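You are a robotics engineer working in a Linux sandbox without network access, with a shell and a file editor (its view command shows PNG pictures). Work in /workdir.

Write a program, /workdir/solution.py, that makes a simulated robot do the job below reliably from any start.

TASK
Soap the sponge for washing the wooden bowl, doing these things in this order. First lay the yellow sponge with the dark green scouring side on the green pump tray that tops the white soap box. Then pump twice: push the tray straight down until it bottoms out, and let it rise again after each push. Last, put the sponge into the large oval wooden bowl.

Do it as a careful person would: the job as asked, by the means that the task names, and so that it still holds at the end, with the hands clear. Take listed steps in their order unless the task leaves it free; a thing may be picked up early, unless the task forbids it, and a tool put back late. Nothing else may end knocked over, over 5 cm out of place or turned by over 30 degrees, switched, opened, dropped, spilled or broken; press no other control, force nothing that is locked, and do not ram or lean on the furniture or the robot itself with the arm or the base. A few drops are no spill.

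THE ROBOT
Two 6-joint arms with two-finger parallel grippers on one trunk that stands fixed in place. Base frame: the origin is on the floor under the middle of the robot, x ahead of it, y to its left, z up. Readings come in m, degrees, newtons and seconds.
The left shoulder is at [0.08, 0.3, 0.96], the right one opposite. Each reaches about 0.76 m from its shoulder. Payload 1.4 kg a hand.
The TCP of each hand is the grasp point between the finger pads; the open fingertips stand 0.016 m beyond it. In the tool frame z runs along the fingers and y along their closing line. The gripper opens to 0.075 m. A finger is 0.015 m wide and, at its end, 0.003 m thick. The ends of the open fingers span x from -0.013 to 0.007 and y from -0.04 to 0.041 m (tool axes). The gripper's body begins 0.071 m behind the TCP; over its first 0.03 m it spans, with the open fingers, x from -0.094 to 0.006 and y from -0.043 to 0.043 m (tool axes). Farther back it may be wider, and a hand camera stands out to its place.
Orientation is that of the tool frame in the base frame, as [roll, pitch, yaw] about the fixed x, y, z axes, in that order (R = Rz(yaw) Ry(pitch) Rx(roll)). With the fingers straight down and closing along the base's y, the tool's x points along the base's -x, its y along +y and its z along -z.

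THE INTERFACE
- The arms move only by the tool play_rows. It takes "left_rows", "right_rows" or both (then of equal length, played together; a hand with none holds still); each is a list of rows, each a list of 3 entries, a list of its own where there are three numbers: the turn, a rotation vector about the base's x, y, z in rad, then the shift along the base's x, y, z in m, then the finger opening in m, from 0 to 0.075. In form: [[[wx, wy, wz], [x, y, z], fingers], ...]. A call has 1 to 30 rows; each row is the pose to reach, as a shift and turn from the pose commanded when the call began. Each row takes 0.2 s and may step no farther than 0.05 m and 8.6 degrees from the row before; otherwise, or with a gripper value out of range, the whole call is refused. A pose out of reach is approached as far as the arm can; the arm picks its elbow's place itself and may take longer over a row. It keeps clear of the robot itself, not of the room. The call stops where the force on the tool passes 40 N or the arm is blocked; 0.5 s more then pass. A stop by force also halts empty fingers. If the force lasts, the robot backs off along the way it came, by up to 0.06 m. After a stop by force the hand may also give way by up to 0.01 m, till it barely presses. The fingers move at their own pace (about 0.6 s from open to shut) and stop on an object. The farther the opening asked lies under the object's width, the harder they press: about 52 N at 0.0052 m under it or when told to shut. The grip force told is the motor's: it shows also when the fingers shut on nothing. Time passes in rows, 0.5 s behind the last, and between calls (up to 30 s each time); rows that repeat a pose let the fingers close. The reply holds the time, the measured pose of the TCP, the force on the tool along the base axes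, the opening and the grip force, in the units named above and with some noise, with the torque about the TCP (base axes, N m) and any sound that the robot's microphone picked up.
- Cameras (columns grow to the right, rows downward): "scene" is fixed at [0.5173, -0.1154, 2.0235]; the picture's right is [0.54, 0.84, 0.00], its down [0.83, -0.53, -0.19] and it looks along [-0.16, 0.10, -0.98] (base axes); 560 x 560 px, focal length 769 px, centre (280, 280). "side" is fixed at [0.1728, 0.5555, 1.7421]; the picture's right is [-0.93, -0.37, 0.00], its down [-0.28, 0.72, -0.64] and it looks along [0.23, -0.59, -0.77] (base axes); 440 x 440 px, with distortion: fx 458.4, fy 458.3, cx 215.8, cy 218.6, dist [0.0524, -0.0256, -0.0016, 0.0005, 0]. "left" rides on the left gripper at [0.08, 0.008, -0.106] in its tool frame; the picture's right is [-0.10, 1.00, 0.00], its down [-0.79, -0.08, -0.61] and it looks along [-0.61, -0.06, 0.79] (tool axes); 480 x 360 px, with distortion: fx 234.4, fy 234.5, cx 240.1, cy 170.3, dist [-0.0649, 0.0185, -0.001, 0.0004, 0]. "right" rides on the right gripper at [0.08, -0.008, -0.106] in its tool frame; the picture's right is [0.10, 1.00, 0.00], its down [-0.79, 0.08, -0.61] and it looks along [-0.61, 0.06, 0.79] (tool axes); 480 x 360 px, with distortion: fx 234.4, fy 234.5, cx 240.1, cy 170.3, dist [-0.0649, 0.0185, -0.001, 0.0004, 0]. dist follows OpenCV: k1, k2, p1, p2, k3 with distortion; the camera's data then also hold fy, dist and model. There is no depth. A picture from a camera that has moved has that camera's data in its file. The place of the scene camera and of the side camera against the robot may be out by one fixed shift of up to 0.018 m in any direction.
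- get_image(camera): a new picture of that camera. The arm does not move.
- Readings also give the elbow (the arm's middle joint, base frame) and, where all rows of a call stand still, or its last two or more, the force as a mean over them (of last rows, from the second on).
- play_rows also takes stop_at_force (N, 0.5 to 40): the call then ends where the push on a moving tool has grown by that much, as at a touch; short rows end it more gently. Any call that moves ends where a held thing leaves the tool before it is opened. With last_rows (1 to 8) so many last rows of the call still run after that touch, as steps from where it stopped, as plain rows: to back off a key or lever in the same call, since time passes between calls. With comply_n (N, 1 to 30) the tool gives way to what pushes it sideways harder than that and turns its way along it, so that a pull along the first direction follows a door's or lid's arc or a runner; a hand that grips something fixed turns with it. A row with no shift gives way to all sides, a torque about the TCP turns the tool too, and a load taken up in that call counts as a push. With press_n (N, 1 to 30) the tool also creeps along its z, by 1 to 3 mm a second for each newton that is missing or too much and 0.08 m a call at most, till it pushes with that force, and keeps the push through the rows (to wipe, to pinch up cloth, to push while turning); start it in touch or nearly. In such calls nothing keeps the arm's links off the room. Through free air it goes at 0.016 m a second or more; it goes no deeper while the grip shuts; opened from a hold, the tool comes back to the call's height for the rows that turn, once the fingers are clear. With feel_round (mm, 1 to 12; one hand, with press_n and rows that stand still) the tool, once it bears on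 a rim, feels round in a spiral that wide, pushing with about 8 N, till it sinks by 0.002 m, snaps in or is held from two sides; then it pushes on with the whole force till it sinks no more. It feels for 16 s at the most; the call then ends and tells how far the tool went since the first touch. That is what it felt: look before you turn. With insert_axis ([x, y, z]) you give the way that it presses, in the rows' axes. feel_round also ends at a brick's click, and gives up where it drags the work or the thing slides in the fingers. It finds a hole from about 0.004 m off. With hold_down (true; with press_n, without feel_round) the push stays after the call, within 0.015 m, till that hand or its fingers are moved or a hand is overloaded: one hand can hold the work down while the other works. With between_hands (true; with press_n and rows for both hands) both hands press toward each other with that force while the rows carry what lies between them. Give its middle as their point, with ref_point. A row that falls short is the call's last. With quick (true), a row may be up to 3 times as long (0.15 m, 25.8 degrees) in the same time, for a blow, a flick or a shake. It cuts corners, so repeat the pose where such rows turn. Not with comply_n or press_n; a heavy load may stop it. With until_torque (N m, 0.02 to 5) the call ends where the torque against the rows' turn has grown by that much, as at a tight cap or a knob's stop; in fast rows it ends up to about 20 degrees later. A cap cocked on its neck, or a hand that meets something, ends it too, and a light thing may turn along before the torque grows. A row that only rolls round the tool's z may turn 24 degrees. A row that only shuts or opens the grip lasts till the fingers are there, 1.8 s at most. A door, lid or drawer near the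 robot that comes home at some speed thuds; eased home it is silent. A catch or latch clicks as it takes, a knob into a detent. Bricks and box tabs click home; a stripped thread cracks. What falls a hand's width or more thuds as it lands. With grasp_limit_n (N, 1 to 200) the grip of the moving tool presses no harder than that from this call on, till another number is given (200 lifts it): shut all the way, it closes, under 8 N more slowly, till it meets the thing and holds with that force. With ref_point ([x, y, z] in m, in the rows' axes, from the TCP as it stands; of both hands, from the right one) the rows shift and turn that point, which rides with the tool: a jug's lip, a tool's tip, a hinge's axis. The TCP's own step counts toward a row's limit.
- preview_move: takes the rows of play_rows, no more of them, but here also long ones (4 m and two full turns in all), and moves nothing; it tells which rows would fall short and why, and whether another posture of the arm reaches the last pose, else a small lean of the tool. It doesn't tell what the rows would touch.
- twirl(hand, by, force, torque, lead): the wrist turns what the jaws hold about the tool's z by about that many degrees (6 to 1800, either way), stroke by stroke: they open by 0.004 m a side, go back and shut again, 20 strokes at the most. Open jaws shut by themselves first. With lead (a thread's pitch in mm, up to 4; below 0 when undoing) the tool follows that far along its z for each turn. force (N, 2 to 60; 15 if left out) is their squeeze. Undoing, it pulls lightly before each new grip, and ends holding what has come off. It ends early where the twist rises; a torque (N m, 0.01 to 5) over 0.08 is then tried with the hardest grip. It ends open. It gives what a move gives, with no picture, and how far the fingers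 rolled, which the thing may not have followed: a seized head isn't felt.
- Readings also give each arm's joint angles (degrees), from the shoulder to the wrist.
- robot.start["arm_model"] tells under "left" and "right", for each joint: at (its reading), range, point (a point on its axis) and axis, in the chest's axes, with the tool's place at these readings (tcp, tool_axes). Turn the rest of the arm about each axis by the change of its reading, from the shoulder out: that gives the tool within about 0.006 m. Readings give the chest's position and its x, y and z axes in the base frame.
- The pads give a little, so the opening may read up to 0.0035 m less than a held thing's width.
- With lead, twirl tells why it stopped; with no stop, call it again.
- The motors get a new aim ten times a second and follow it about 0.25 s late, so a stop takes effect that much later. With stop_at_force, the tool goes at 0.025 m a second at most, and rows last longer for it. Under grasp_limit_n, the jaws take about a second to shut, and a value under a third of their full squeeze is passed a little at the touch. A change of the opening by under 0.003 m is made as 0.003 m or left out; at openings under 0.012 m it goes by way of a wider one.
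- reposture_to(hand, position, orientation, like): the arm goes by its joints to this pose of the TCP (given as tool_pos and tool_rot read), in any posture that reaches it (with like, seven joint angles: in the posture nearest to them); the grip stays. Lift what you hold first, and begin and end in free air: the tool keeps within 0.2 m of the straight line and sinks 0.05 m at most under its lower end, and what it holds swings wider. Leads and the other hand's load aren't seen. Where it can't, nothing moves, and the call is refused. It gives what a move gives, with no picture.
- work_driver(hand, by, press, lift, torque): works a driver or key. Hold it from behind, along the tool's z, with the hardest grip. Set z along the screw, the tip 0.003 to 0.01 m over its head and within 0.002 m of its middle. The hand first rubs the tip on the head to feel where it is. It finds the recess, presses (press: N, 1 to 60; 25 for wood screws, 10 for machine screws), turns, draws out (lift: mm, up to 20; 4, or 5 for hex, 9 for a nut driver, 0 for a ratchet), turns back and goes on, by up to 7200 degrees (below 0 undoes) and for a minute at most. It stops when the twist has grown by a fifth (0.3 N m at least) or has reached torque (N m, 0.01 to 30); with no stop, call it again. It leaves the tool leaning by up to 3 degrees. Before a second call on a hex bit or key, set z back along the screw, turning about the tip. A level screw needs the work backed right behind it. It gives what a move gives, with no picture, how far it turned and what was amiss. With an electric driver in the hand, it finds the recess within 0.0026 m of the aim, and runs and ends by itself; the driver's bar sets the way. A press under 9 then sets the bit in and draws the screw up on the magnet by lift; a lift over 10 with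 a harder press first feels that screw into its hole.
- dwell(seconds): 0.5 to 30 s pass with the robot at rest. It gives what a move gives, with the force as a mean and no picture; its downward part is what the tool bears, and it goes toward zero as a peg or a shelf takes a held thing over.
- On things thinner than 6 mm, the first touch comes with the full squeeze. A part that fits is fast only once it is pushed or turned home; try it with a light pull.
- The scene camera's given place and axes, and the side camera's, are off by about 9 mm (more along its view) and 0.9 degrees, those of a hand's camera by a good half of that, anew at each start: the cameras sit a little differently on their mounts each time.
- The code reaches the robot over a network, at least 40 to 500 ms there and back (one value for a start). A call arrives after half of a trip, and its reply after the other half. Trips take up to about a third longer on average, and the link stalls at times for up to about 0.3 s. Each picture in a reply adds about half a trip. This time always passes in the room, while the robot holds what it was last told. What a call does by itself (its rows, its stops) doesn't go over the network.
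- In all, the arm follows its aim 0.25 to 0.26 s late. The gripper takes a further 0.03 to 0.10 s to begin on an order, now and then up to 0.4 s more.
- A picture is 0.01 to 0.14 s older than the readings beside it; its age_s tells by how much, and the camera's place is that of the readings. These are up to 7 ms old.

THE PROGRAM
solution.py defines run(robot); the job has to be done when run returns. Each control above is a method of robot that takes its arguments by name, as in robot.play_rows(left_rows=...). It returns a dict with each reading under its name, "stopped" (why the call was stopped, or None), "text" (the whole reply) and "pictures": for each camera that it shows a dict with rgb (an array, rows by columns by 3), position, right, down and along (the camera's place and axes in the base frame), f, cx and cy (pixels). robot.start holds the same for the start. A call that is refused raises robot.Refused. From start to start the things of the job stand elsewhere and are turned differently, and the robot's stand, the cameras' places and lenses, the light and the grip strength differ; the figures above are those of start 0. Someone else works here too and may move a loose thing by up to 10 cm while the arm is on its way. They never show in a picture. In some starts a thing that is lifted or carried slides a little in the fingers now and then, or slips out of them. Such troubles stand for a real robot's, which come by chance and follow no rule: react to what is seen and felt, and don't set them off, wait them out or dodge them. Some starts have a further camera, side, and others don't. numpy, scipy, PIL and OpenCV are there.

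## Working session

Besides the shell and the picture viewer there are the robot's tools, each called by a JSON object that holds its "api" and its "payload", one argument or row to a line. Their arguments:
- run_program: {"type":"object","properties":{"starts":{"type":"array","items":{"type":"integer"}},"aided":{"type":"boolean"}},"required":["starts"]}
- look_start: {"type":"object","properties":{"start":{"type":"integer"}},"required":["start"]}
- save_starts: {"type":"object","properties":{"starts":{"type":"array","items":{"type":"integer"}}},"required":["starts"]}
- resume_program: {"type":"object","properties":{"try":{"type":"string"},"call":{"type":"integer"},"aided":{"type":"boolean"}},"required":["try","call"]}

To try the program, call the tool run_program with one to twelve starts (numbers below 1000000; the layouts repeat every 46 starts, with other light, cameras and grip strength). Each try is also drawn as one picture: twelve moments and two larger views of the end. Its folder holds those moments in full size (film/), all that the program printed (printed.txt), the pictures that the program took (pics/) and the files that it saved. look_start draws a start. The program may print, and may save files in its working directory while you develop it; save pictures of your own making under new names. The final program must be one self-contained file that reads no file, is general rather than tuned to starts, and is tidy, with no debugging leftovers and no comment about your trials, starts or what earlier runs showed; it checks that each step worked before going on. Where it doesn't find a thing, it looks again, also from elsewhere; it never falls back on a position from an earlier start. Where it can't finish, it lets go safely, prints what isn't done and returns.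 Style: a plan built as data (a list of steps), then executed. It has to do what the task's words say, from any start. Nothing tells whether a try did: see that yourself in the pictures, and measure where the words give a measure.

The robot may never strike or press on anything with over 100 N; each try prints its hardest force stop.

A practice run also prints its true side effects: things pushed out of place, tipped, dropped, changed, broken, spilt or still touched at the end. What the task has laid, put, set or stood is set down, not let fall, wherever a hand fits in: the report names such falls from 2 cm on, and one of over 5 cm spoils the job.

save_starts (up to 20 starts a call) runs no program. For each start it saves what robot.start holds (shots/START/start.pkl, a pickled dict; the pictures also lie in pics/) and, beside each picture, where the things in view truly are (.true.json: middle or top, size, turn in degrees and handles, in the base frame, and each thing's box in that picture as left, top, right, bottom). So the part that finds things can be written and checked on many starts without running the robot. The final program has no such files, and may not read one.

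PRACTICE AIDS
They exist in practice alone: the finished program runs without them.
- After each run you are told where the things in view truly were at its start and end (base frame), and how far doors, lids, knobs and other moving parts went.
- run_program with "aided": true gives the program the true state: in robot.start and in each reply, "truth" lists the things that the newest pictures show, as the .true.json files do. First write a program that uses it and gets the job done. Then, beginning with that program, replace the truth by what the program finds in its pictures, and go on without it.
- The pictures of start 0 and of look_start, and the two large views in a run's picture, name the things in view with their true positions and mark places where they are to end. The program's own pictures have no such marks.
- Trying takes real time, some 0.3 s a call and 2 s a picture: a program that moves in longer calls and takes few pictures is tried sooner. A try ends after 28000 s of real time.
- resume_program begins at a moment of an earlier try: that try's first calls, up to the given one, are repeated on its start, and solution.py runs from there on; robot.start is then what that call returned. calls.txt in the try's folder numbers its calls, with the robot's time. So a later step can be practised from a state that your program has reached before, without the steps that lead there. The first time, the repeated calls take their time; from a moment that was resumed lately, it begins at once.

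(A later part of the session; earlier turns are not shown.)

```bash
cd /workdir && cat k_job.py
```

```text
# ---------------------------------------------------------------- the job
PARKED = np.radians([0, -38, 110, 85, 0, 0])
LOOKOUTS = [([0.24, 0.21, 1.18], -25, 37), ([0.32, 0.15, 1.22], -20, 15), ([0.36, 0.27, 1.24], -5, 35)]
RELAY_COST = 7.0
BOTTOM_DEPTH = 0.026  # the tray's stroke, and as much again twice over for the give of the sponge


class Job:
    def __init__(self, robot):
        link, self.room = Link(robot), Room()
        self.arms = {hand: Arm(link, self.room, hand) for hand in HANDS}
        self.eyes = Eyes(link, self.arms, self.room)
        self.oriented = self.in_bowl = False
        self.strokes = 0

    @property
    def carrier(self):
        return next((arm for arm in self.arms.values() if arm.held is not None), None)

    def park(self, arm):
        if np.abs(arm.joints - PARKED).max() > 0.15:
            arm.go(PARKED)

    def travel(self, arm, tool, gap=None):
        self.park(self.arms[HANDS[arm.hand == "left"]])
        arm.go(self.room.joints_for(arm.hand, tool)[0], gap)

    def look_from(self, arm, near, points, reach, steep=0.6):
        self.travel(arm, vantage(self.room, arm.hand, near, arm.held, self.eyes.mount[arm.hand], points, reach, steep))

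    def rise(self, arm):
        tool = arm.tool
        if tool.pos[2] < WORKTOP + 0.09 and (self.room.bowl is None or bowl_reach(self.room.bowl.local(tool.pos)) > 1):
            arm.line(tool.shifted(UP * max(WORKTOP + 0.06 - tool.pos[2], 0.04)), 0.02)

    # -- handling the sponge
    def aim(self, arm, grasp):
        """Lead the open fingertips to either side of the sponge; tells whether it lies where the grasp was chosen for."""
        room, expected, drift = self.room, self.room.sponge, np.zeros(3)
        self.travel(arm, over(expected, grasp, HOVER), OPEN)
        for look in range(6):
            self.eyes.close_up("sponge", arm.hand)
            if np.linalg.norm(room.sponge.pos - expected.pos) > 0.035 or angle_between(room.sponge.rot, expected.rot) > 0.3:
                return False
            poised, across = over(room.sponge.shifted(drift), grasp, 0.036), room.sponge.rot[:, 1]
            if not (arm.reaches(poised) and arm.reaches(room.sponge @ grasp)):
                return False
            off = np.abs((arm.tool.pos - poised.pos) @ room.sponge.rot)
            print("  off", (off * 1000).round(), np.degrees(angle_between(arm.tool.rot, poised.rot)).round()) #DBG
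            if np.all(off < [0.01, 0.003 + 0.0005 * look, 0.01]) and angle_between(arm.tool.rot, poised.rot) < 0.06 + 0.015 * look:
                arm.move(over(room.sponge.shifted(drift), grasp, 0.02), 0.004)
                shift = self.eyes.glance("sponge", arm.hand)
                if shift is not None:
                    drift = across * (across @ shift)
                    poised = over(room.sponge.shifted(drift), grasp, 0.036)
                    print("  lateral %.1f" % (1000 * across @ (arm.tool.pos - poised.pos))) #DBG
                    if abs(across @ (arm.tool.pos - poised.pos)) < 0.003 + 0.0003 * look:
                        break
            arm.move(poised)
        room.sponge = room.sponge.shifted(drift)
        return True

    def pick(self, arm, grasp):
        """The sponge bulges when it is pinched, so it is lifted off before the full squeeze."""
        if not self.aim(arm, grasp):
            return False
        arm.move(self.room.sponge @ grasp, 0.003)
        arm.link.robot.before(arm, self.room.sponge @ grasp) #DBG
        arm.grip(TOUCH)
        held = arm.tool.inverted() @ self.room.sponge
        arm.link.robot.before(arm, self.room.sponge @ grasp) #DBG
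        arm.line(arm.tool.shifted(0.014 * UP))
        arm.grip(PINCH)
        if arm.holding() and arm["grip_force"] < 6:
            arm.link.robot.before(arm, self.room.sponge @ grasp) #DBG
            arm.grip(PINCH - 0.008)
        arm.held = Pose(held.pos * [1, 0, 1], held.rot)
        arm.link.robot.hold("gripped", arm) #DBG
        arm.check(None)
        lifted = arm.tool.shifted(0.03 * UP)
        if arm.line(lifted) and arm.holding():
            arm.line(lifted)
        arm.check(None)
        arm.link.robot.hold("lifted", arm) #DBG
        return True

    def lower(self, arm, seat):
        """The sponge stops just short of its seat, because the lightest push would work the pump."""
        grasp = arm.held.inverted()
        self.travel(arm, over(seat, grasp, 0.035))
        arm.sink((seat @ grasp).shifted(0.009 * UP), 0.005)

    def release(self, arm):
        arm.link.robot.hold("release", arm) #DBG
        arm.held = None
        arm.grip(OPEN)

    def leave(self, arm, seat):
        self.release(arm)
        self.room.sponge = seat
        arm.line(arm.tool.shifted(HOVER * way_out(arm.tool, seat)))
        self.eyes.close_up("sponge", arm.hand)

    def set_down(self, arm, seat):
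        self.lower(arm, seat)
        self.leave(arm, seat)

    def fetch(self, goal):
        """Take the sponge with a grasp that suits the goal's costs, by way of a place on the worktop if need be."""
        room = self.room
        for _ in range(6):
            start = {hand: access(room, hand, room.sponge) + GRASP_COST for hand in HANDS}
            direct = {hand: start[hand] + goal[hand] for hand in HANDS}
            seats = worktop_seats(room)
            there = {hand: access(room, hand, seats) for hand in HANDS}
            onward = np.min([np.min(there[hand] + GRASP_COST + goal[hand], 1) for hand in HANDS], 0)
            relay = {hand: start[hand] + there[hand] + onward[:, None] + RELAY_COST for hand in HANDS}
            taker, helper = (min(HANDS, key=lambda hand: cost[hand].min(initial=np.inf)) for cost in (direct, relay))
            print("fetch", taker, direct[taker].min().round(1), np.degrees(np.arccos(-GRASPS.rot[direct[taker].argmin(), 2, 2])).round(), GRASPS.pos[direct[taker].argmin(), 0], "relay", helper, relay[helper].min(initial=np.inf).round(1)) #DBG
            if relay[helper].min(initial=np.inf) < direct[taker].min():
                seat, grasp = np.unravel_index(relay[helper].argmin(), relay[helper].shape)
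                if self.pick(self.arms[helper], GRASPS[grasp]):
                    self.set_down(self.arms[helper], seats[seat])
            elif np.isinf(direct[taker].min()):
                self.draw_nearer()
            elif self.pick(self.arms[taker], GRASPS[direct[taker].argmin()]):
                return self.arms[taker]
        raise Setback("no grasp on the sponge was found")

    def draw_nearer(self):
        """Hook the fingertips behind a sponge that no hand can take as it lies, and pull it over the worktop."""
        room = self.room
        cost, hand, hook, pull = min((sweep(room, hand, quarter) for hand in HANDS for quarter in range(4)), key=lambda option: option[0])
        print("sweep", cost, hand, pull, np.degrees(np.arccos(-(room.sponge @ hook).rot[2, 2]))) #DBG
        if np.isinf(cost):
            raise Setback("the sponge lies out of reach")
        arm, expected = self.arms[hand], room.sponge
        self.travel(arm, (expected @ hook).shifted(HOVER * UP + 0.5 * pull), SHUT)
        self.eyes.close_up("sponge", hand)
        if np.linalg.norm(room.sponge.pos - expected.pos) < 0.035:
            tool = room.sponge @ hook
            arm.move(tool.shifted(0.026 * UP), 0.004)
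            arm.move(tool, 0.003)
            arm.link.robot.get_image(camera=hand) #DBG
            arm.move(tool.shifted(pull), 0.01)
            arm.link.robot.get_image(camera=hand) #DBG
            room.sponge = room.sponge.shifted(0.9 * pull)
            arm.line(arm.tool.shifted(HOVER * UP))
            self.eyes.close_up("sponge", hand)

    def bowl_goal(self):
        return {hand: bowl_release(self.room, hand, HOLDS)[1][HOLD_OF] for hand in HANDS}

    # -- the steps
    def find_things(self):
        room, carrier = self.room, self.carrier
        missing = ["box", "bowl"] + ["sponge"] * (carrier is None)
        for place, heading, tilt in LOOKOUTS:
            for arm in [carrier] if carrier else sorted(self.arms.values(), key=lambda a: -a.tool.pos[0]):
                side = SIDE[arm.hand]
                lookout = Pose(np.array(place) * [1, side, 1], tool_axes(np.radians(heading) * side, np.radians(tilt)))
                if carrier:
                    lookout.pos = np.array([max(place[0], room.front + 0.03), place[1] * side - 0.08, place[2] - 0.08])
                self.rise(arm)
                arm.go(room.joints_for(arm.hand, lookout)[0], None if carrier else OPEN)
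            missing = self.eyes.survey(missing)
            if not missing:
                self.oriented = True
                return
        raise Setback("not to be seen: the " + " and the ".join(missing))

    def lay_on_tray(self):
        room = self.room
        seats, askew = tray_seats(room)
        goal = self.bowl_goal()
        onward = np.min([access(room, hand, seats) + GRASP_COST + goal[hand] for hand in HANDS], (0, 2))
        askew = askew + np.minimum(onward - min(onward.min(), 99), RELAY_COST)
        arm = self.carrier or self.fetch({hand: np.min(access(room, hand, seats) + askew[:, None], 0) for hand in HANDS})

        def best_seat():
            seats = tray_seats(room)[0]
            cost = access(room, arm.hand, seats, arm.held.inverted()[None], hover=0.02)[:, 0] + askew
            print("seat", cost.argmin(), cost.min().round(1)) #DBG
            if np.isinf(cost.min()):
                self.put_aside(arm)
                raise Setback("the tray cannot be reached with this grasp")
            return seats[cost.argmin()]

        for look in range(3):
            self.look_from(arm, best_seat() @ arm.held.inverted(), room.box.carry(SHAPES["tray"][::3]), 0.08)
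            arm.link.robot.hold("vantage", arm) #DBG
            confirmed = self.eyes.close_up("box", arm.hand) < 0.015 and look > 0
            seat = best_seat()
            self.lower(arm, seat)
            if confirmed or self.eyes.glance("box", arm.hand) is not None:
                return self.leave(arm, seat)
            arm.check(arm.line(arm.tool.shifted(0.04 * UP)))

    def put_aside(self, arm):
        seats = worktop_seats(self.room)
        cost = access(self.room, arm.hand, seats, arm.held.inverted()[None])[:, 0]
        cost += 10 * np.linalg.norm(seats.pos - arm.tool.pos, axis=1)
        if np.isfinite(cost.min(initial=np.inf)):
            self.set_down(arm, seats[cost.argmin()])

    def pump(self):
        room = self.room
        if self.carrier or not room.sponge_on_tray():
            return self.lay_on_tray()
        self.strokes *= self.eyes.soaped
        expected = room.sponge
        _, hand, tool = min((press(room, hand, self.arms[hand].tool) for hand in HANDS), key=lambda option: option[0])
        arm = self.arms[hand]
        aside = 0.04 * UP + 0.015 * level_unit((tool @ self.eyes.mount[hand]).pos - tool.pos)
        self.travel(arm, tool.shifted(aside), SHUT)
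        self.eyes.close_up("sponge", hand)
        if not room.sponge_on_tray():
            raise Setback("the sponge or the soap box has been moved")
        tool = tool.shifted(room.sponge.pos - expected.pos)
        arm.move(tool.shifted(0.012 * UP), 0.003)
        arm.play(arm.reading[None], rest=2)
        idle = arm["wrist_force"][2]
        stopped = arm.line(tool.shifted(-0.032 * UP), 0.008, rest=3)
        for _ in range(8):
            depth, force = tool.pos[2] - arm.tool.pos[2], arm["wrist_force"][2] - idle
            print("  push %s tilt %.0f: %.1f mm %.1f N" % (hand, np.degrees(np.arccos(-tool.rot[2, 2])), depth * 1000, force), arm.link.robot.tray()) #DBG
            if stopped or depth > BOTTOM_DEPTH or (force > 10 and depth > 0.012):
                break
            stopped = arm.line(Pose(tool.pos * [1, 1, 0] + (arm.tool.pos[2] - 0.012) * UP, tool.rot), 0.006, rest=3)
        self.strokes += depth > 0.012
        arm.line(arm.tool.shifted(0.04 * UP))
        arm.move(tool.shifted(aside), 0.008)
        if self.eyes.close_up("sponge", hand) > 0.03:
            self.strokes -= depth > 0.012

    def near_rim(self, arm):
        """The point of the bowl's rim that faces an arm, and the level direction from the arm to the bowl."""
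        bowl = self.room.bowl
        out = level_unit(bowl.pos - arm_base(arm.hand))
        return bowl.pos - out / bowl_reach(out @ bowl.rot) + BOWL[2] * UP, out

    def leave_in_bowl(self, arm, away):
        """Let go, draw back, and feel with the fingers whether the sponge has come along; if so, put it back."""
        tool, held = arm.tool, arm.held
        self.room.sponge = tool @ held
        for attempt in range(1, 4):
            self.release(arm)
            arm.line(tool.shifted(away))
            arm.grip(PINCH)
            print("  left", away, arm["finger_gap"], arm["grip_force"]) #DBG
            if not arm.holding():
                return
            arm.held = held
            arm.sink(tool.shifted(0.15 * attempt * away))
        raise Setback("the sponge does not come off the fingers")

    def put_in_bowl(self):
        room = self.room
        if not self.carrier and bowl_reach(room.bowl.local(room.sponge.pos)) < 0.9:
            self.in_bowl = True
            return
        arm = self.carrier or self.fetch(self.bowl_goal())
        for look in range(3):
            rim, out = self.near_rim(arm)
            facing = Pose(rim - 0.12 * out, tool_axes(heading_of(out), np.radians(30)))
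            self.look_from(arm, facing, room.bowl.carry(SHAPES["bowl"][::5]), 0.1)
            arm.link.robot.hold("vantage", arm) #DBG
            confirmed = self.eyes.close_up("bowl", arm.hand, *self.eyes.fixed) < 0.025 and look > 0
            tools, cost = bowl_release(room, arm.hand, arm.held[None], breed=60)
            print("bowl", cost.round(1), "drop %.0f" % (1000 * bowl_settling(room.bowl.inverted() @ tools[0] @ arm.held)[0]), np.degrees(room.joints_for(arm.hand, tools[0])[0]).round(), (tools[0] @ arm.held).pos, (tools[0] @ arm.held).rot[2]) #DBG
            if np.isinf(cost[0]):
                self.put_aside(arm)
                raise Setback("the bowl cannot be reached with this grasp")
            way_back, tool, away = arm.joints, tools[0], bowl_exit(room, arm.hand, tools[0])
            self.travel(arm, tool.shifted(0.4 * away))
            arm.sink(tool.shifted(-0.005 * hangs(tool @ arm.held) * UP))
            if confirmed or self.eyes.bowl_has_stayed():
                break
        else:
            raise Setback("the bowl does not stay where it is")
        self.leave_in_bowl(arm, away)
        arm.go(way_back)
        sideways = Pose(rim + 0.05 * UP, tool_axes(heading_of(out), 1.0, 0.0, np.pi / 2 * SIDE[arm.hand]))
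        self.look_from(arm, sideways, room.sponge.carry(SHAPES["sponge"][::20]), 0.08, steep=0.95)
        self.in_bowl = self.eyes.sees_sponge_in_bowl(arm.hand)
        if not self.in_bowl:
            raise Setback("the sponge is not to be seen in the bowl")

    def clear_hands(self):
        for arm in sorted(self.arms.values(), key=lambda a: -a.tool.pos[0]):
            self.rise(arm)
            self.park(arm)

    def hands_clear(self):
        return all(np.abs(arm.joints - PARKED).max() <= 0.15 for arm in self.arms.values())

    # -- running the plan
    def carry_out(self, name, act, done):
        for _ in range(8):
            try:
                if not self.oriented:
                    self.find_things()
                if not done(self):
                    act(self)
            except Setback as setback:
                print(f"{name}: {setback}")
                self.oriented = False
            if self.oriented and done(self):
                return True
        return False

    def give_up(self):
        """Set the sponge down if it is in a hand, and take the hands away."""
        for action in (lambda: self.carrier and self.put_aside(self.carrier), self.clear_hands):
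            try:
                action()
            except Setback as setback:
                print(setback)


PLAN = [
    ("find the sponge, the soap box and the bowl", Job.find_things, lambda job: job.oriented),
    ("lay the sponge on the tray", Job.lay_on_tray, lambda job: not job.carrier and job.room.sponge_on_tray()),
    ("pump the first time", Job.pump, lambda job: job.strokes >= 1 and job.eyes.soaped),
    ("pump the second time", Job.pump, lambda job: job.strokes >= 2),
    ("put the sponge into the bowl", Job.put_in_bowl, lambda job: job.in_bowl),
    ("take the hands clear", Job.clear_hands, Job.hands_clear),
]


def run(robot):
    job = Job(robot)
    for number, step in enumerate(PLAN):
        robot.mark(step[0]) #DBG
        if not job.carry_out(*step):
            job.give_up()
            print("Not done: " + "; ".join(name for name, _, _ in PLAN[number:]))
            return
    print("Done: the sponge is soaped and lies in the bowl.")
```

```bash
cd /workdir && cat k_eyes.py && cat runs/016_start35/trace.txt | cut -c1-220 | head -120
```

```text
def looks_soaped(sighting):
    view = sighting.view
    whole = view.silhouette((sighting.skew @ sighting.pose).carry(SHAPES["sponge"])) & ~view.hidden
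    red, green = view.rgb[..., 0], view.rgb[..., 1]
    pale = view.coloured(80, 175, 0.15, 0.35) & (red > 0.55 * green) & (red > 0.28 * view.white)
    return np.sum(whole & pale) > 0.7 * np.sum(whole)


def stance_of(pose):
    """A pose without its place and turn on the worktop."""
    return Pose(pose.pos * UP, turn(2, -pose.yaw) @ pose.rot)


class Eyes:
    """Takes pictures and keeps the room up to date from them."""

    def __init__(self, link, arms, room):
        self.link, self.arms, self.room = link, arms, room
        pictures = link.state["pictures"]
        self.fixed = [camera for camera in pictures if camera not in HANDS]
        self.mount = {hand: arms[hand].reading.inverted() @ camera_pose(pictures[hand]) for hand in HANDS}
        self.mount_score = {hand: -20 * np.sum(MOUNT_SHIFTS ** 2, 1) for hand in HANDS}
        self.soaped = False

    def view(self, camera):
        picture = self.link.picture(camera)
        if camera in HANDS:
            pose = camera_pose(picture).shifted(-SAG * UP)
            view = View(picture, pose, pose @ self.mount[camera].inverted())
            if self.arms[camera]["finger_gap"] > OPEN - 0.002:
                self.mount_score[camera] += np.maximum(fingertip_fit(view), 0) ** 2
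            view.pos = view.pos + view.tool.rot @ MOUNT_SHIFTS[self.mount_score[camera].argmax()]
        else:
            view = View(picture, camera_pose(picture))
        for hand, arm in self.arms.items():
            tool = view.tool if hand == camera else arm.tool
            centres, radii = arm_balls(tool, forward(hand, arm.joints)[2], arm["finger_gap"])
            view.hidden |= view.covered_by(centres, radii + (0.002 if hand == camera else 0.015))
            if arm.held is not None and view.depth(tool.pos) > 0.08:
                view.carried |= view.silhouette((tool @ arm.held).carry(slab(SPONGE + 0.008)))
        view.hidden |= view.carried
        return view

    def sightings(self, view, thing, stances, near=None):
        if thing != "sponge":
            return sightings_in(view, thing, stances, near=near)
        dry = [] if self.soaped else [s for s in sightings_in(view, thing, stances, False, near) if not looks_soaped(s)]
        soaped = [] if near is None else soaped_sponge_near(view, near)
        if not soaped and not (dry and dry[0].merit > 0.6):
            soaped = sightings_in(view, thing, stances, True, near)
            if soaped and near is not None:
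                soaped = soaped_sponge_near(view, soaped[0].pose)
        return dry + [s for s in soaped if looks_soaped(s)]

    def take_in(self, groups, views, doubt=STANDING):
        """Work out the things' poses and the hands' misreadings from agreeing sightings."""
        poses, skews, _ = adjust(sum(groups.values(), []), {thing: group[0].pose for thing, group in groups.items()}, doubt)
        for thing, pose in poses.items():
            known = getattr(self.room, thing)
            half_turns = 0 if known is None else np.round((known.yaw - pose.yaw) / np.pi)
            setattr(self.room, thing, Pose(pose.pos, turn(2, np.pi * half_turns) @ pose.rot))
        for hand in HANDS:
            skew = skews.get(id(views.get(hand)))
            if skew is not None:
                shift = (skew @ views[hand].tool).pos - views[hand].tool.pos
                self.room.misread[hand] = Pose(shift + SAG * UP, skew.rot)
        if "sponge" in groups:
            self.soaped = self.soaped or any(s.merit > 0.6 and looks_soaped(s) for s in groups["sponge"])
        self.link.robot.saw(self, groups, views) #DBG

    def survey(self, things):
        """Look for the things anywhere on the worktop with all cameras; tells which were not found."""
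        room = self.room
        views = {camera: self.view(camera) for camera in self.fixed + list(HANDS)}
        levels = WORKTOP + np.array([0.0, BOX[2]])
        groups = {}
        for thing in things:
            stances = [Pose(WORKTOP * UP, np.eye(3))]
            if thing == "sponge":
                stances = [way.shifted(level * UP) for level in levels for way in (LYING, ON_EDGE)][:1 if room.sponge is None else None]
            groups[thing] = agreeing([s for view in views.values() for s in self.sightings(view, thing, stances)])
        on_box = False
        if groups.get("sponge") and room.box is not None:
            first = groups["sponge"][0]
            rests = levels + (LYING if first.pose.rot[2, 2] > 0.5 else ON_EDGE).pos[2]
            pose = adjust(groups["sponge"], {"sponge": first.pose}, STANDING + [0, 0, 0.05, 0, 0, 0])[0]["sponge"]
            on_box = np.abs(rests - pose.pos[2]).argmin()
            first.pose = Pose(np.append(pose.pos[:2], rests[on_box]), pose.rot)
        covered = on_box and not any(s.merit > 0.5 for s in groups.get("box", []))
        if covered:
            groups.pop("box", None)
        found = {thing: group for thing, group in groups.items() if group}
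        if found:
            self.take_in(found, views)
        if covered and room.sponge.rot[2, 2] > 0.5 and not room.sponge_on_tray():
            room.box = room.box.shifted((room.sponge.pos - room.box.pos) * [1, 1, 0])
        if np.isinf(room.front) and room.box is not None and room.sponge is not None:
            nearest, room.left = min(room.box.pos[0], room.sponge.pos[0]), max(room.box.pos[1], room.sponge.pos[1])
            room.front = np.fmin(nearest, np.fmax.reduce([front_edge(views[camera], nearest) for camera in self.fixed]) + 0.06)
        return [thing for thing in groups if thing not in found]

    def close_up(self, thing, *cameras):
        """Look for a thing about where it was last seen; tells how far from there it lies."""
        known = getattr(self.room, thing)
        views = {camera: self.view(camera) for camera in cameras}
        found = [s for view in views.values() for s in self.sightings(view, thing, [stance_of(known)], known)]
        group = agreeing(found)
        if not group:
            self.link.robot.saw(self, {}, views, found) #DBG
            raise Setback(f"the {thing} is not to be seen where it was")
        first, doubt = group[0], STANDING
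        turned = (first.pose.yaw - known.yaw + np.pi / 2) % np.pi - np.pi / 2
        if abs(turned) < 0.3 and np.linalg.norm(first.pose.pos - known.pos) < 0.03:
            first.pose, doubt = Pose(first.pose.pos, turn(2, -turned) @ first.pose.rot), np.append(STANDING[:5], 0.06)
        self.take_in({thing: group}, views, doubt)
        pose = getattr(self.room, thing)
        setattr(self.room, thing, Pose(pose.pos * [1, 1, 0], turn(2, pose.yaw)) @ stance_of(known))
        return np.linalg.norm((pose.pos - known.pos)[:2])

    def glance(self, thing, hand):
        """The small shift at which a hand's camera sees the thing, or None if it is not about where it should be."""
        view, tool = self.view(hand), self.arms[hand].tool
        shift, overlap = nudge(view, SHOWN_BY[thing][-1], self.soaped, view.tool @ tool.inverted() @ getattr(self.room, thing))
        self.link.robot.glanced(self, hand, thing, view, shift, overlap) #DBG
        return shift if overlap > (0.75 if thing == "box" else 0.45) else None

    def bowl_has_stayed(self):
        """Whether the fixed cameras still see the bowl where it was."""
        known = self.room.bowl
        try:
            if self.close_up("bowl", *self.fixed) < 0.025:
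                self.room.bowl = known
                return True
        except Setback:
            pass
        return False

    def sees_sponge_in_bowl(self, hand):
        """Whether a camera sees some square centimetres of the sponge's green through the bowl's opening."""
        rim = self.room.bowl.carry(SHAPES["bowl"][SHAPES["bowl"][:, 2] > BOWL[2] - 0.001])
        for camera in [hand] + self.fixed:
            view = self.view(camera)
            green = opened(view.silhouette(rim) & view.coloured(70, 175, 0.2, 0.2) & ~view.hidden, 3)
            print("  in bowl", camera, (1e4 * green.sum() * (view.depth(self.room.bowl.pos) / view.focal[0]) ** 2).round(1)) #DBG
            if green.sum() * (view.depth(self.room.bowl.pos) / view.focal[0]) ** 2 > 6e-4:
                return True
        return False
== 1 #0 find the sponge, the soap box and the bowl
  13 saw box 0.83/0.81/0.78/0.59 d[4 0 0] 0° bowl 0.91/0.72/0.58 d[ 6 -1  0] 1° sponge 0.89/0.88/0.80/0.77 d[3 1 2] -0°
== 15 #12 lay the sponge on the tray
fetch right 7.6 40.0 -0.0 relay left 14.9
  18 saw sponge 0.81 d[6 6 2] 2° mis z12 [-1 -6  1]
  off [11.  1. 29.] 2.0
  24 saw sponge 0.83 d[5 7 2] 2° mis z11 [ 0 -6  1]
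  off [2. 1. 3.] 0.0
  29 glance sponge 0.97 [ 1  0 -1]
  lateral 1.5
  33 before g0.1 off [ 0.9  0.7 -1.5] [ 0.435 -0.066  0.926]
  34 before g6.1 off [ 0.4  0.6 -1.8] [ 0.434 -0.066  0.926]
  36 gripped r g9.1 31mm true-believed [-4 -6 -6] top 21 at [ 0.433 -0.066  0.932]
  38 lifted r g9.5 31mm true-believed [-5 -5 -6] top 21 at [ 0.432 -0.066  0.957]
seat 1 4.4
  41 vantage r g9.5 31mm true-believed [-3  0 -8] top 21 at [ 0.563 -0.094  1.033]
  42 saw box 0.37 d[8 2 1] 1° mis z15 [ 0 -5  1]
seat 1 4.5
  46 glance box 0.93 [-9  4 -4]
  48 release r g9.7 31mm true-believed [-3 -6 -4] top 20 at [ 0.551 -0.038  0.973]
  51 saw sponge 0.21 d[-17 -55  21] 6° mis z13 [  3 -13   0]
fetch right 1.3 50.0 -0.0 relay right 9.1
  55 saw sponge 0.35 d[ 1  5 22] 0° mis z15 [-5 -7  0]
fetch right 1.3 50.0 -0.0 relay right 11.7
  59 saw sponge 0.22 d[-14 -24  21] 0° mis z9 [ -5 -12   0]
  off [22.  5. 30.] 5.0
  63 saw sponge 0.26 d[ 4  4 22] -8° mis z15 [-6 -9  0]
  off [34.  1.  8.] 8.0
  69 saw NONE 0.19 0.17 0.17 0.14 0.13
lay the sponge on the tray: the sponge is not to be seen where it was
  78 saw box 0.78/0.68/0.48/0.21 d[-11   3   5] 0° bowl 0.91/0.72/0.68/0.60 d[-11   2   3] 1° sponge 0.57/0.61/0.31/0.24 d[-14   2  13] 8°
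fetch right 7.1 31.0 -0.013 relay right 15.0
  83 saw sponge 0.30 d[ 7  3 11] 9° mis z0 [-3  2  0]
fetch left inf 61.0 0.026 relay left inf
sweep 23.7606023756849 right [ 0.119 -0.018 -0.   ] 45.000000000000014
  87 saw sponge 0.34 d[ -6 -85  15] 16° mis z25 [-2  2  0]
fetch left inf 61.0 0.026 relay left inf
sweep 23.972234100863822 right [ 0.117  0.029 -0.   ] 40.00000000000002
  90 saw sponge 0.54 d[-13 -96  16] 16° mis z30 [-4 -2  0]
  102 saw NONE 0.16 0.14 0.01 0.01 0.01
lay the sponge on the tray: the sponge is not to be seen where it was
  112 saw box 0.78/0.69/0.40/0.21 d[-10   2   5] 0° bowl 0.88/0.73/0.70/0.45 d[-9  2  3] 1° sponge 0.56/0.50/0.30/0.24 d[-13   1  13] 9°
fetch right 6.4 31.0 0.0 relay right 14.1
  117 saw sponge 0.31 d[ 7  5 11] 9° mis z1 [-2  2  0]
fetch left inf 61.0 0.026 relay left inf
sweep 23.761584149130396 right [ 0.119 -0.016 -0.   ] 45.00000000000003
  121 saw sponge 0.31 d[ -8 -45  16] 14° mis z29 [ 0 -3  0]
fetch left inf 61.0 0.026 relay left inf
sweep 23.067535177669455 right [ 0.12  -0.007 -0.   ] 35.00000000000004
  124 saw sponge 0.52 d[-10 -91  16] 16° mis z33 [-3 -1  0]
fetch left inf 61.0 0.026 relay left inf
sweep inf left [-0.031 -0.052 -0.   ] 10.000000000000085
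lay the sponge on the tray: the sponge lies out of reach
  134 saw box 0.78/0.70/0.42/0.22 d[-10   1   5] 0° bowl 0.91/0.73/0.71/0.49 d[-9  1  3] 1° sponge 0.58/0.48/0.30/0.22 d[-13   0  12] 8°
fetch right 7.3 31.0 -0.013 relay right 15.2
  139 saw sponge 0.29 d[ 6  0 10] 9° mis z-0 [-2  2  0]
  off [13. 12. 41.] 7.0
  144 saw sponge 0.29 d[ -9 -71  15] 17° mis z15 [-1 -2  0]
fetch left inf 61.0 0.026 relay left inf
sweep 23.061424842981165 right [ 0.12 -0.   -0.  ] 35.000000000000014
  148 saw sponge 0.70 d[   9 -119   44] 68° mis z29 [-3 -1  0] S
  157 saw sponge 0.50 d[  22 -116   42] 69° mis z23 [-4  0  0] S
fetch left inf 61.0 0.026 relay left inf
sweep 23.960473809081048 right [ 0.116  0.032 -0.   ] 40.000000000000014
  160 saw NONE  S
lay the sponge on the tray: the sponge is not to be seen where it was
  170 saw box 0.83/0.75/0.72/0.58 d[-8  3  5] 0° bowl 0.92/0.73/0.71/0.49 d[-6  1  1] 1° sponge 0.28/0.27 d[-11 -97  42] 63° S
fetch left inf 61.0 0.026 relay left inf
sweep inf left [-0.035 -0.049 -0.   ] 10.000000000000085
lay the sponge on the tray: the sponge lies out of reach
  177 saw box 0.82/0.74/0.73/0.63 d[-6  2  5] 0° bowl 0.91/0.72/0.68/0.54 d[-4  0  1] 1° sponge 0.29/0.28 d[-10 -98  42] 63° S
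fetch left inf 61.0 0.026 relay left inf
sweep inf left [-0.035 -0.049 -0.   ] 9.999999999999867
lay the sponge on the tray: the sponge lies out of reach
  184 saw box 0.82/0.73/0.71/0.63 d[-6  4  5] 0° bowl 0.90/0.72/0.68/0.55 d[-4  3  1] 1° sponge 0.28/0.27 d[ -9 -96  42] 62° S
fetch left inf 61.0 0.026 relay left inf
sweep inf left [-0.035 -0.049 -0.   ] 10.00000000000005
lay the sponge on the tray: the sponge lies out of reach
Not done: lay the sponge on the tray; pump the first time; pump the second time; put the sponge into the bowl; take the hands clear
```

```bash
cd /workdir && cat k_see.py && cat show.py dump.py && ls runs/016_start35 runs/016_start35/pics | head -80
```

```text
# ---------------------------------------------------------------- finding things
def slab(size, middle=0.0):
    """Points on a block with rounded edges."""
    round_, up = grid(np.radians([0, 45, 90]), np.radians([0, 45, 90]))
    radii = np.array([0.005, 0.005, 0.002])
    corner = size / 2 - radii + radii * np.column_stack([np.cos(up) * np.cos(round_), np.cos(up) * np.sin(round_), np.sin(up)])
    signs = np.column_stack(grid([-1, 1], [-1, 1], [-1, 1]))
    return np.unique((signs[:, None] * corner).reshape(-1, 3).round(6), axis=0) + middle * UP


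def bowl_shell():
    ring, angle = grid(np.arange(len(BOWL_OUTSIDE[0])), np.radians(np.arange(0, 360, 10)))
    reach, height = np.array(BOWL_OUTSIDE)[:, ring]
    return np.column_stack([reach * BOWL[0] / 2 * np.cos(angle), reach * BOWL[1] / 2 * np.sin(angle), height])


SHAPES = {"pad": slab(SPONGE * [1, 1, 0.25], SPONGE[2] * 0.375), "sponge": slab(SPONGE),
          "tray": slab(TRAY, BOX[2] - TRAY[2] / 2), "bowl": bowl_shell()}
STANDING = np.array([0.08, 0.08, 0.002, 0.015, 0.015, 1.0])
LYING, ON_EDGE = Pose(SPONGE[2] / 2 * UP, np.eye(3)), Pose(SPONGE[1] / 2 * UP, turn(0, np.pi / 2))
SHOWN_BY = {"sponge": ("pad", "sponge"), "box": ("tray",), "bowl": ("bowl",)}


def masks(view, shape, soaped):
    """Masks, by several thresholds, in one of which the shape should stand out. Soap turns the sponge pale green."""
    green = view.coloured(70, 175, 0.15, 0.08)
    red = view.rgb[..., 0] / view.white
    if shape == "bowl":
        return [view.coloured(26, *limits) for limits in ((44, 0.6, 0.4), (42, 0.5, 0.5), (39, 0.42, 0.6), (39, 0.66, 0.55))]
    if shape == "tray":
        return [green & (red > level) for level in (0.17, 0.26, 0.34)]
    if soaped:
        pale = view.rgb[..., 0] / (view.rgb[..., 1] + 1e-3)
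        return [green & (pale > level) & (red > 0.17) for level in (0.45, 0.56, 0.6, 0.64, 0.68, 0.72)] * (shape == "sponge")
    pads = [green & (red < level) for level in (0.2, 0.28, 0.4, 0.6)]
    return pads if shape == "pad" else [pad | view.coloured(40, 100, sat, 0.2) for pad, sat in zip(pads, (0.45, 0.55, 0.5, 0.45))]


def opened(mask, width):
    return cv2.morphologyEx(mask.astype(np.uint8), cv2.MORPH_OPEN, np.ones((width, width), np.uint8))


def blobs(view, shape, soaped, rest, near):
    """Patches of the shape's colour over the worktop that have about its size; a carried sponge does not part them."""
    found = []
    size = np.ptp(SHAPES[shape], axis=0)
    for mask in masks(view, shape, soaped):
        mask = opened(mask & ~view.carried, 3 if view.tool is None else 5)
        _, parts, stats, _ = cv2.connectedComponentsWithStats(mask, connectivity=4)
        joined = cv2.connectedComponents(mask | view.carried, connectivity=4)[1]
        patches = [parts == label for label in np.flatnonzero(stats[:, cv2.CC_STAT_AREA] > 60)[1:]]
        parted = [patch for patch in patches if joined[patch][0] in joined[view.carried][:1]]
        for blob in patches + [a | b for a, b in itertools.combinations(parted, 2)]:
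            area = blob.sum()
            height = rest + SHAPES[shape][:, 2].mean()
            place = view.on_level(np.argwhere(blob).mean(0)[::-1], height, near and near.pos)[0]
            share = area * (view.depth(place) / view.focal[0]) ** 2 / (size[0] * size[1])
            if (0.04 < share < 3 and 0.2 < place[0] < 1.1 and -0.7 < place[1] < 0.6
                    and (near is None or np.linalg.norm((place - near.pos)[:2]) < 0.2)
                    and all(np.sum(blob ^ other) > 0.04 * area for other, _ in found)):
                found.append((blob, place))
    return found


@dataclass
class Sighting:
    view: View
    thing: str
    shape: str
    edge: np.ndarray
    pose: Pose = None
    skew: Pose = None
    merit: float = 0.0


def adjust(sightings, guesses, doubt=STANDING):
    """Poses of the things and skews of the views that best explain the outlines, and what is left unexplained."""
    views = list({id(s.view): s.view for s in sightings}.values())

    def unpack(x):
        x = x[len(sightings):].reshape(-1, 6)
        poses = {name: Pose(guesses[name].pos + step[:3], spin_of(step[3:]) @ guesses[name].rot)
                 for name, step in zip(guesses, x * doubt)}
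        return poses, {id(view): view.skew(error) for view, error in zip(views, x[len(guesses):])}

    def residuals(x, slack):
        poses, skews = unpack(x)
        parts = [x]
        for s, halo in zip(sightings, x):
            corners = s.view.project_flat((skews[id(s.view)] @ poses[s.thing]).carry(SHAPES[s.shape]))
            off = (outside_by(corners, s.edge) + 1.5 * halo) / (0.8 + 0.006 * np.ptp(s.edge, axis=0).max()) / slack
            parts.append(np.sign(off) * np.sqrt(np.log1p(off ** 2) * 60 / max(len(off), 60)))
        return np.concatenate(parts)

    x = np.zeros(len(sightings) + 6 * (len(guesses) + len(views)))
    for slack in (20, 5, 1):
        x = least_squares(residuals, x, args=(slack,), ftol=3e-3 if slack > 1 else 1e-3, xtol=1e-3, max_nfev=20).x
    return *unpack(x), np.sum(residuals(x, 1) ** 2)


def fit_outline(sighting, blob, hidden, guess, doubt):
    """The sighting with the pose that suits its outline best, and a merit from 0 to 1 for how well that explains the blob."""
    view = sighting.view
    poses, skews, unexplained = adjust([sighting], {sighting.thing: guess}, doubt)
    fitted = replace(sighting, pose=poses[sighting.thing], skew=skews[id(view)])
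    corners = (fitted.skew @ fitted.pose).carry(SHAPES[sighting.shape])
    whole = view.silhouette(corners)
    overlap = np.sum(blob & whole) / np.sum(blob | (whole & ~hidden))
    flat = view.project_flat(corners).astype(np.float32)
    share = min(np.sum(blob) / cv2.contourArea(flat[hull_order(flat)]), 1)
    fitted.merit = overlap ** 3 * share ** 0.5 * np.exp(-unexplained / 100)
    if sighting.shape == "bowl":
        fitted.merit *= min(np.median(view.val[blob]) / view.white / 0.75, 1) ** 3
    return fitted


def sightings_in(view, thing, stances, soaped=False, near=None, doubt=STANDING):
    """Every patch that may show the thing in one of the stances (poses over the origin), the most telling first."""
    found = []
    for stance, shape in [(stance, shape) for stance in stances for shape in SHOWN_BY[thing][-1 if stance.rot[2, 2] < 0.5 else 0:]]:
        for blob, place in blobs(view, shape, soaped, stance.pos[2], near):
            hidden = view.hidden & ~blob
            if shape == "tray":
                hidden |= view.coloured(40, 100, 0.5, 0.3)
            if shape == "bowl" and view.tool is None:
                hidden |= view.ahead > view.ahead[blob].max() - 0.012
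            sighting = Sighting(view, thing, shape, view.outline(blob, hidden))
            if len(sighting.edge) < 25:
                continue
            guesses = [Pose(place * [1, 1, 0], turn(2, yaw)) @ stance for yaw in np.radians(np.arange(0, 180, 15))]
            misses = [np.abs(outside_by(view.project_flat(g.carry(SHAPES[shape])), sighting.edge)).mean() for g in guesses]
            for guess in [guesses[np.argmin(misses)]] + [near] * (near is not None):
                fitted = fit_outline(sighting, blob, hidden, guess, doubt)
                if near is not None:
                    moved = np.linalg.norm((fitted.pose.pos - near.pos)[:2])
                    fitted.merit *= (0.8 + 0.2 * np.exp(-(moved / 0.01) ** 2)) * (1 - 0.4 * np.sin(fitted.pose.yaw - near.yaw) ** 2)
                found.append(fitted)
    return sorted(found, key=lambda s: -s.merit)


def contrast(view, likeness, pixels, across):
    """How clearly each of these outline pixels parts a thing's colours from others; NaN where it cannot be seen."""
    inside, outside = (view.sample(likeness, pixels + side * across) for side in (-1, 1))
    seen = np.all((pixels > 0) & (pixels < view.val.shape[::-1]), -1)
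    seen &= (view.sample(view.hidden.astype(np.float32), pixels + across) == 0) | ((inside > 0.3) & ~view.carried.any())
    return np.where(seen, np.clip((inside - outside) / 0.15, -1, 1) * np.minimum(inside / 0.45, 1), np.nan)


NUDGES = np.column_stack(grid(*[np.arange(-0.012, 0.0121, 0.0015)] * 3))


def nudge(view, shape, soaped, pose):
    """The small shift that lays the shape's outline best on the picture, and how well it then covers its colours."""
    likeness = view.mint if soaped and shape == "sponge" else np.mean(masks(view, shape, False), 0, dtype=np.float32)
    rim, normal = view.rim(pose.carry(SHAPES[shape]), 200)
    across = normal * np.minimum(0.003 * view.focal[0] / np.maximum(view.depth(rim), 0.02), 15)[:, None]
    seen = np.isfinite(contrast(view, likeness, view.project(rim)[None], across)[0]) & (view.depth(rim) > 0.02)
    if seen.sum() < 12:
        return np.zeros(3), 0.0
    fits = np.nan_to_num(contrast(view, likeness, view.project(rim[seen] + NUDGES[:, None]), across[seen]), nan=0.4).mean(1)
    weights = np.exp(fits / 0.03 - np.sum((NUDGES / 0.008) ** 2, 1))
    shift = weights @ NUDGES / weights.sum()
    whole = view.silhouette(pose.shifted(shift).carry(SHAPES[shape])) & ~view.hidden
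    parts = cv2.connectedComponents(opened((likeness > 0.3) & ~view.hidden, 5))[1]
    blob = np.isin(parts, parts[whole]) & (parts > 0)
    return shift, np.sum(blob & whole) / max(np.sum(blob | whole), 1)


def soaped_sponge_near(view, guess):
    """Thresholds hardly part the soaped sponge from the tray, so its outline is tried out round a guessed pose."""
    rng = np.random.default_rng(0)
    best = guess[None]
    for scale, reach, count in ((1.0, 4.5, 30000), (0.4, 3.5, 6000), (0.2, 2.5, 4000), (0.1, 2.5, 3000)):
        steps = rng.normal(0, scale, (count, 6)) * [0.012, 0.012, 0.01, 0.04, 0.04, 0.09]
        parents = best[np.arange(count) % len(best.pos)]
        trials = Pose(parents.pos + steps[:, :3], spin_of(steps[:, 3:]) @ parents.rot)
        rim, normal = view.rim(best[0].carry(SHAPES["sponge"]), 60)
        pixels = view.project(trials.carry(best[0].local(rim)))
        fits = np.nan_to_num(contrast(view, view.mint, pixels, reach * normal), nan=0.5).mean(1)
        best = trials[np.argsort(-fits)[:30]]
    blob = view.silhouette(best[0].carry(SHAPES["sponge"]))
    if fits.max() < 0.8 or blob.sum() < 500:
        return []
    hidden = view.hidden & (view.mint < 0.3)
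    sighting = Sighting(view, "sponge", "sponge", view.outline(blob, hidden))
    start = Pose(np.append(best.pos[0, :2], guess.pos[2]), turn(2, best[0].yaw - guess.yaw) @ guess.rot)
    return [replace(fit_outline(sighting, blob, hidden, start, STANDING), merit=fits.max() ** 4)] if len(sighting.edge) > 25 else []


def agreeing(sightings):
    """Of one thing's sightings, the set from different views that tells the most about one place."""
    def backing(anchor):
        best = {}
        for s in sightings:
            rays = np.array([anchor.pose.pos, (s.skew @ s.pose).pos]) - s.view.pos
            lengths = np.linalg.norm(rays, axis=1)
            apart = np.linalg.norm(rays[0] / lengths[0] - rays[1] / lengths[1])
            if (apart < 2.5 * s.view.doubt[3] + 0.05 / lengths[1] and abs(np.sin(s.pose.yaw - anchor.pose.yaw)) < 0.5
                    and abs(s.pose.pos[2] - anchor.pose.pos[2]) < 0.008):
                best.setdefault(id(s.view), s)
        return [anchor] + [s for key, s in best.items() if key != id(anchor.view)]

    def weight(group):
        mirrored = np.exp(-(max(-group[0].pose.pos[1] - 0.36, 0) / 0.1) ** 2)
        return sum(s.merit ** 2 for s in group) * mirrored * (1.0 if group[0].view.tool is None else 0.8)

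    sightings = sorted((s for s in sightings if s.merit > 0.2), key=lambda s: -s.merit)
    return max(map(backing, sightings), key=weight, default=[])


def front_edge(view, behind):
    """Where the bright worktop ends towards the robot, searched for from a line that is known to lie on it."""
    x = np.arange(behind + 0.03, 0.2, -0.005)
    points = np.column_stack(grid(x, np.linspace(-0.25, 0.15, 21), WORKTOP)).reshape(len(x), -1, 3)
    pixels = view.project(points)
    seen = np.all((pixels > 0) & (pixels < view.val.shape[::-1]), -1) & (view.sample(view.hidden.astype(np.float32), pixels) == 0)
    light = view.sample(view.val, pixels)
    bright = seen & (light > 0.6 * np.percentile(light[:6], 70))
    dark = np.sum(seen & ~bright, 1) > np.maximum(2 * bright.sum(1), 4)
    return x[dark.argmax()] if dark.any() else np.nan
import pickle,sys,numpy as np,cv2
# show.py ncols run:idx,idx ...   (idx of a get_image; draws the fit that follows it)
n=int(sys.argv[1]);ims=[];H=300
for a in sys.argv[2:]:
    d,ix=a.split(':');L=pickle.load(open(f'runs/{d}/log.pkl','rb'))
    for i in map(int,ix.split(',')):
        while L[i][0]!='get_image': i+=1
        c=L[i][1]['camera'];im=np.array(L[i][2]['pictures'][c]['rgb'],np.uint8)[:,:,::-1].copy()
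        j=i
        while j<len(L) and L[j][0]=='get_image': j+=1
        if j<len(L) and L[j][0]=='saw':
            for th,g in L[j][1].items():
                if th=='mis': continue
                for cam,m,p in g:
                    if cam==c: cv2.polylines(im,[p.round().astype(np.int32)],True,(255,0,255),1)
        im=cv2.resize(im,(int(im.shape[1]*H/im.shape[0]),H),interpolation=cv2.INTER_AREA);cv2.putText(im,f'{d} {i}',(3,H-6),0,0.5,(255,0,255),1);ims.append(im)
rows=[np.hstack(ims[k:k+n]) for k in range(0,len(ims),n)];W=max(r.shape[1] for r in rows)
cv2.imwrite('view/a.png',np.vstack([np.pad(r,((0,0),(0,W-r.shape[1]),(0,0))) for r in rows]))
import pickle,sys,numpy as np
np.set_printoptions(precision=3,suppress=True,linewidth=220)
L=pickle.load(open(sys.argv[1]+'/log.pkl','rb'));a=int(sys.argv[2]);b=int(sys.argv[3]) if len(sys.argv)>3 else None
T={};n=0
for i,(name,k,r) in enumerate(L):
    if name not in('mark','start'): n+=1
    for t in r.get('truth',[]): T[t['name']]=t
    if i not in range(len(L))[a:b]: continue
    tr=(T['sponge']['centre'],T.get('soap caddy tray',{}).get('now')) if 'sponge' in T else ''
    if name=='mark': print(i,'==',*k)
    elif name=='get_image': print(i,f'#{n}','pic',k['camera'])
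    elif name=='play_rows':
        h='left' if 'left_rows' in k else 'right';rows=k[h+'_rows']
        print(i,f'#{n}',h[0],len(rows),np.array(rows[-1][1]),'->',np.array(r[h+'_tool_pos']),np.delete(r[h+'_joint angles'],2).round().astype(int),'F',r[h+'_wrist_force'],'g',r[h+'_finger_gap'],r[h+'_grip_force'],*tr,(r['stopped'] or '')[:70])
runs/016_start35:
calls.txt
film
film.png
log.pkl
pics
printed.txt
solution.py
trace.txt

runs/016_start35/pics:
000_left.json
000_left.png
000_right.json
000_right.png
000_scene.json
000_scene.png
000_side.json
000_side.png
011_scene.json
011_scene.png
012_side.json
012_side.png
013_left.json
013_left.png
014_right.json
014_right.png
019_right.json
019_right.png
025_right.json
025_right.png
030_right.json
030_right.png
037_right.json
037_right.png
040_right.json
040_right.png
044_right.json
044_right.png
045_right.json
045_right.png
048_right.json
048_right.png
050_right.json
050_right.png
053_right.json
053_right.png
058_right.json
058_right.png
062_right.json
062_right.png
066_right.json
066_right.png
072_right.json
072_right.png
079_scene.json
079_scene.png
080_side.json
080_side.png
081_left.json
081_left.png
082_right.json
082_right.png
088_right.json
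088_right.png
092_right.json
092_right.png
095_right.json
095_right.png
103_right.json
103_right.png
105_right.json
105_right.png
107_right.json
107_right.png
114_scene.json
114_scene.png
115_side.json
115_side.png
116_left.json
```

```bash
cd /workdir && python dump.py runs/016_start35 38 56; python show.py 3 016_start35:41,44,49,53,57,70,71,72,73 && cat devlog.py
```

```text
38 #36 pic right
39 #37 r 17 [ 0.129 -0.034  0.078] -> [ 0.564 -0.092  1.064] [ 16  40  40  63  57 -56] F [-13.3, -3.0, -7.9] g 0.031 9.4 [0.563, -0.094, 1.04] -0.0 
40 #38 r 2 [ 0.001 -0.002 -0.008] -> [ 0.566 -0.094  1.056] [ 16  41  39  64  57 -56] F [-9.6, -1.8, -5.1] g 0.031 9.5 [0.563, -0.094, 1.033] -0.0 
41 #39 pic right
42 #40 pic right
44 #42 r 5 [-0.016  0.052 -0.03 ] -> [ 0.549 -0.045  1.026] [ 23  44  39  62  64 -50] F [-9.7, -4.1, -4.6] g 0.031 9.6 [0.547, -0.05, 1.001] -0.0 
45 #43 r 5 [ 0.003  0.014 -0.023] -> [ 0.553 -0.032  0.998] [ 24  44  45  56  64 -48] F [5.9, 1.4, 3.1] g 0.031 9.7 [0.551, -0.038, 0.973] 0.002 
46 #44 pic right
48 #46 pic right
49 #47 r 5 [0. 0. 0.] -> [ 0.553 -0.031  0.998] [ 24  44  45  56  65 -48] F [3.5, 0.5, 1.3] g 0.075 0.0 [0.552, -0.026, 0.953] -0.0 
50 #48 r 7 [-0.012 -0.024  0.056] -> [ 0.54  -0.053  1.06 ] [ 23  45  29  71  64 -50] F [-8.0, -1.9, -3.9] g 0.075 0.0 [0.552, -0.026, 0.953] -0.0 
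51 #49 pic right
53 #51 r 10 [-0.01  -0.053 -0.017] -> [ 0.53  -0.104  1.034] [ 12  27  70  47  45 -57] F [6.1, 1.2, 1.7] g 0.075 0.1 [0.552, -0.026, 0.953] -0.0 
54 #52 r 3 [-0.    -0.001  0.01 ] -> [ 0.532 -0.106  1.042] [ 12  26  70  46  45 -57] F [2.7, 0.8, -0.8] g 0.075 0.1 [0.552, -0.026, 0.953] -0.0 
55 #53 pic right


import pickle, traceback
np.set_printoptions(precision=3, suppress=True, linewidth=200)
_print=print;TRACE=[]
def print(*a):
    line=' '.join(map(str,a));TRACE.append(line)
    if __name__=='__main__' or (': ' in line and not line.startswith(' ')): _print(line)
class Logged:
    def __init__(s,robot):
        s._r=robot;s.start=robot.start;s.Refused=robot.Refused;s.log=[('start',{},robot.start)];s.T={};s.note(robot.start);s.n=0
    def note(s,rep):
        for t in rep.get('truth',[]): s.T[t['name']]=t
    def __getattr__(s,name):
        f=getattr(s._r,name)
        def call(**k):
            rep=f(**k);s.log.append((name,k,rep));s.note(rep);s.n+=1;return rep
        return call
    def mark(s,*a): s.log.append(('mark',a,{}));print('==',len(s.log)-1,'#%d'%s.n,*a)
    def save(s):
        pickle.dump(s.log,open('log.pkl','wb'));open('trace.txt','w').write('\n'.join(TRACE)+'\n')
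        tr=[t['now'] for _,_,r in s.log for t in r.get('truth',[]) if t['name']=='soap caddy tray'];peaks=[];m=0
        for v in tr+[0]:
            if v>0.0015: m=max(m,v)
            elif m: peaks.append(round(m*1000,1));m=0
        if tr: _print('tray peaks',peaks)
    def before(s,arm,goal):
        t=s.true('sponge')
        print('  %d before g%.1f off %s'%(len(s.log),arm['grip_force'],((arm.tool.pos-goal.pos)@t.rot*1000).round(1) if t else ''),t and t.pos)
    def tray(s): return s.T.get('soap caddy tray',{}).get('now')
    def true(s,name):
        T=s.T
        if name=='sponge':
            if 'sponge' not in T: return None
            c=np.array(T['sponge']['corners']);e=c[1]-c[0];f=c[2]-c[1];e=e if np.linalg.norm(e[:2])>np.linalg.norm(f[:2]) else f
            return Pose(np.array(T['sponge']['centre']),turn(2,np.arctan2(e[1],e[0])))
        t=T.get('washing-up soap caddy' if name=='box' else 'wooden dough bowl')
        return t and Pose(np.array(t['centre'][:2]+[t['foot_top_z'][0]]),turn(2,np.radians(t['yaw'])))
    def saw(s,eyes,groups,views,found=()):
        o='  %d saw'%(len(s.log)-1);rec={}
        for n,g in groups.items():
            p=getattr(eyes.room,n);t=s.true(n)
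            o+=' %s %s'%(n,'/'.join('%.2f'%x.merit for x in g))
            o+=' d%s %.0f°'%(((p.pos-t.pos)*1000).round().astype(int),(np.degrees(p.yaw-t.yaw)+90)%180-90) if t else ' %s %.0f°'%(p.pos,np.degrees(p.yaw))
            rec[n]=[(next(c for c,v in views.items() if v is x.view),x.merit,x.view.project(x.view.rim((x.skew@x.pose).carry(SHAPES[x.shape]))[0])) for x in g]
        hs=[h for h in HANDS if h in views]
        if len(hs)==1 and groups:
            m=eyes.room.misread[hs[0]];w=np.degrees(Rotation.from_matrix(m.rot).as_rotvec())
            o+=' mis z%.0f %s'%(m.pos[2]*1000,w.round().astype(int));rec['mis']=(hs[0],m.pos,w,eyes.arms[hs[0]].joints,{n:(getattr(eyes.room,n).pos,s.true(n) and s.true(n).pos) for n in groups})
        if not groups: o+=' NONE '+' '.join('%.2f'%x.merit for x in found[:5])
        print(o+(' S' if eyes.soaped else ''));s.log.append(('saw',rec,{}))
    def glanced(s,eyes,hand,thing,view,shift,fit):
        p=(view.tool@eyes.arms[hand].tool.inverted()@getattr(eyes.room,thing)).shifted(shift)
        print('  %d glance %s %.2f %s'%(len(s.log)-1,thing,fit,(shift@getattr(eyes.room,thing).rot*1000).round().astype(int)))
        s.log.append(('saw',{thing:[(hand,fit,view.project(view.rim(p.carry(SHAPES[SHOWN_BY[thing][-1]]))[0]))]},{}))
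    def hold(s,what,arm):
        t=s.true('sponge');o='  %d %s %s g%.1f %.0fmm'%(len(s.log),what,arm.hand[0],arm['grip_force'],1000*arm['finger_gap'])
        if t: o+=' true-believed %s top %.0f at %s'%(((t.pos-(arm.tool@arm.held).pos)*1000).round().astype(int),1000*(s.T['sponge']['top_z']-t.pos[2]),t.pos)
        print(o);s.get_image(camera=arm.hand)
_run=run
def run(robot):
    robot=Logged(robot)
    try: _run(robot)
    finally:
        robot.save()
```

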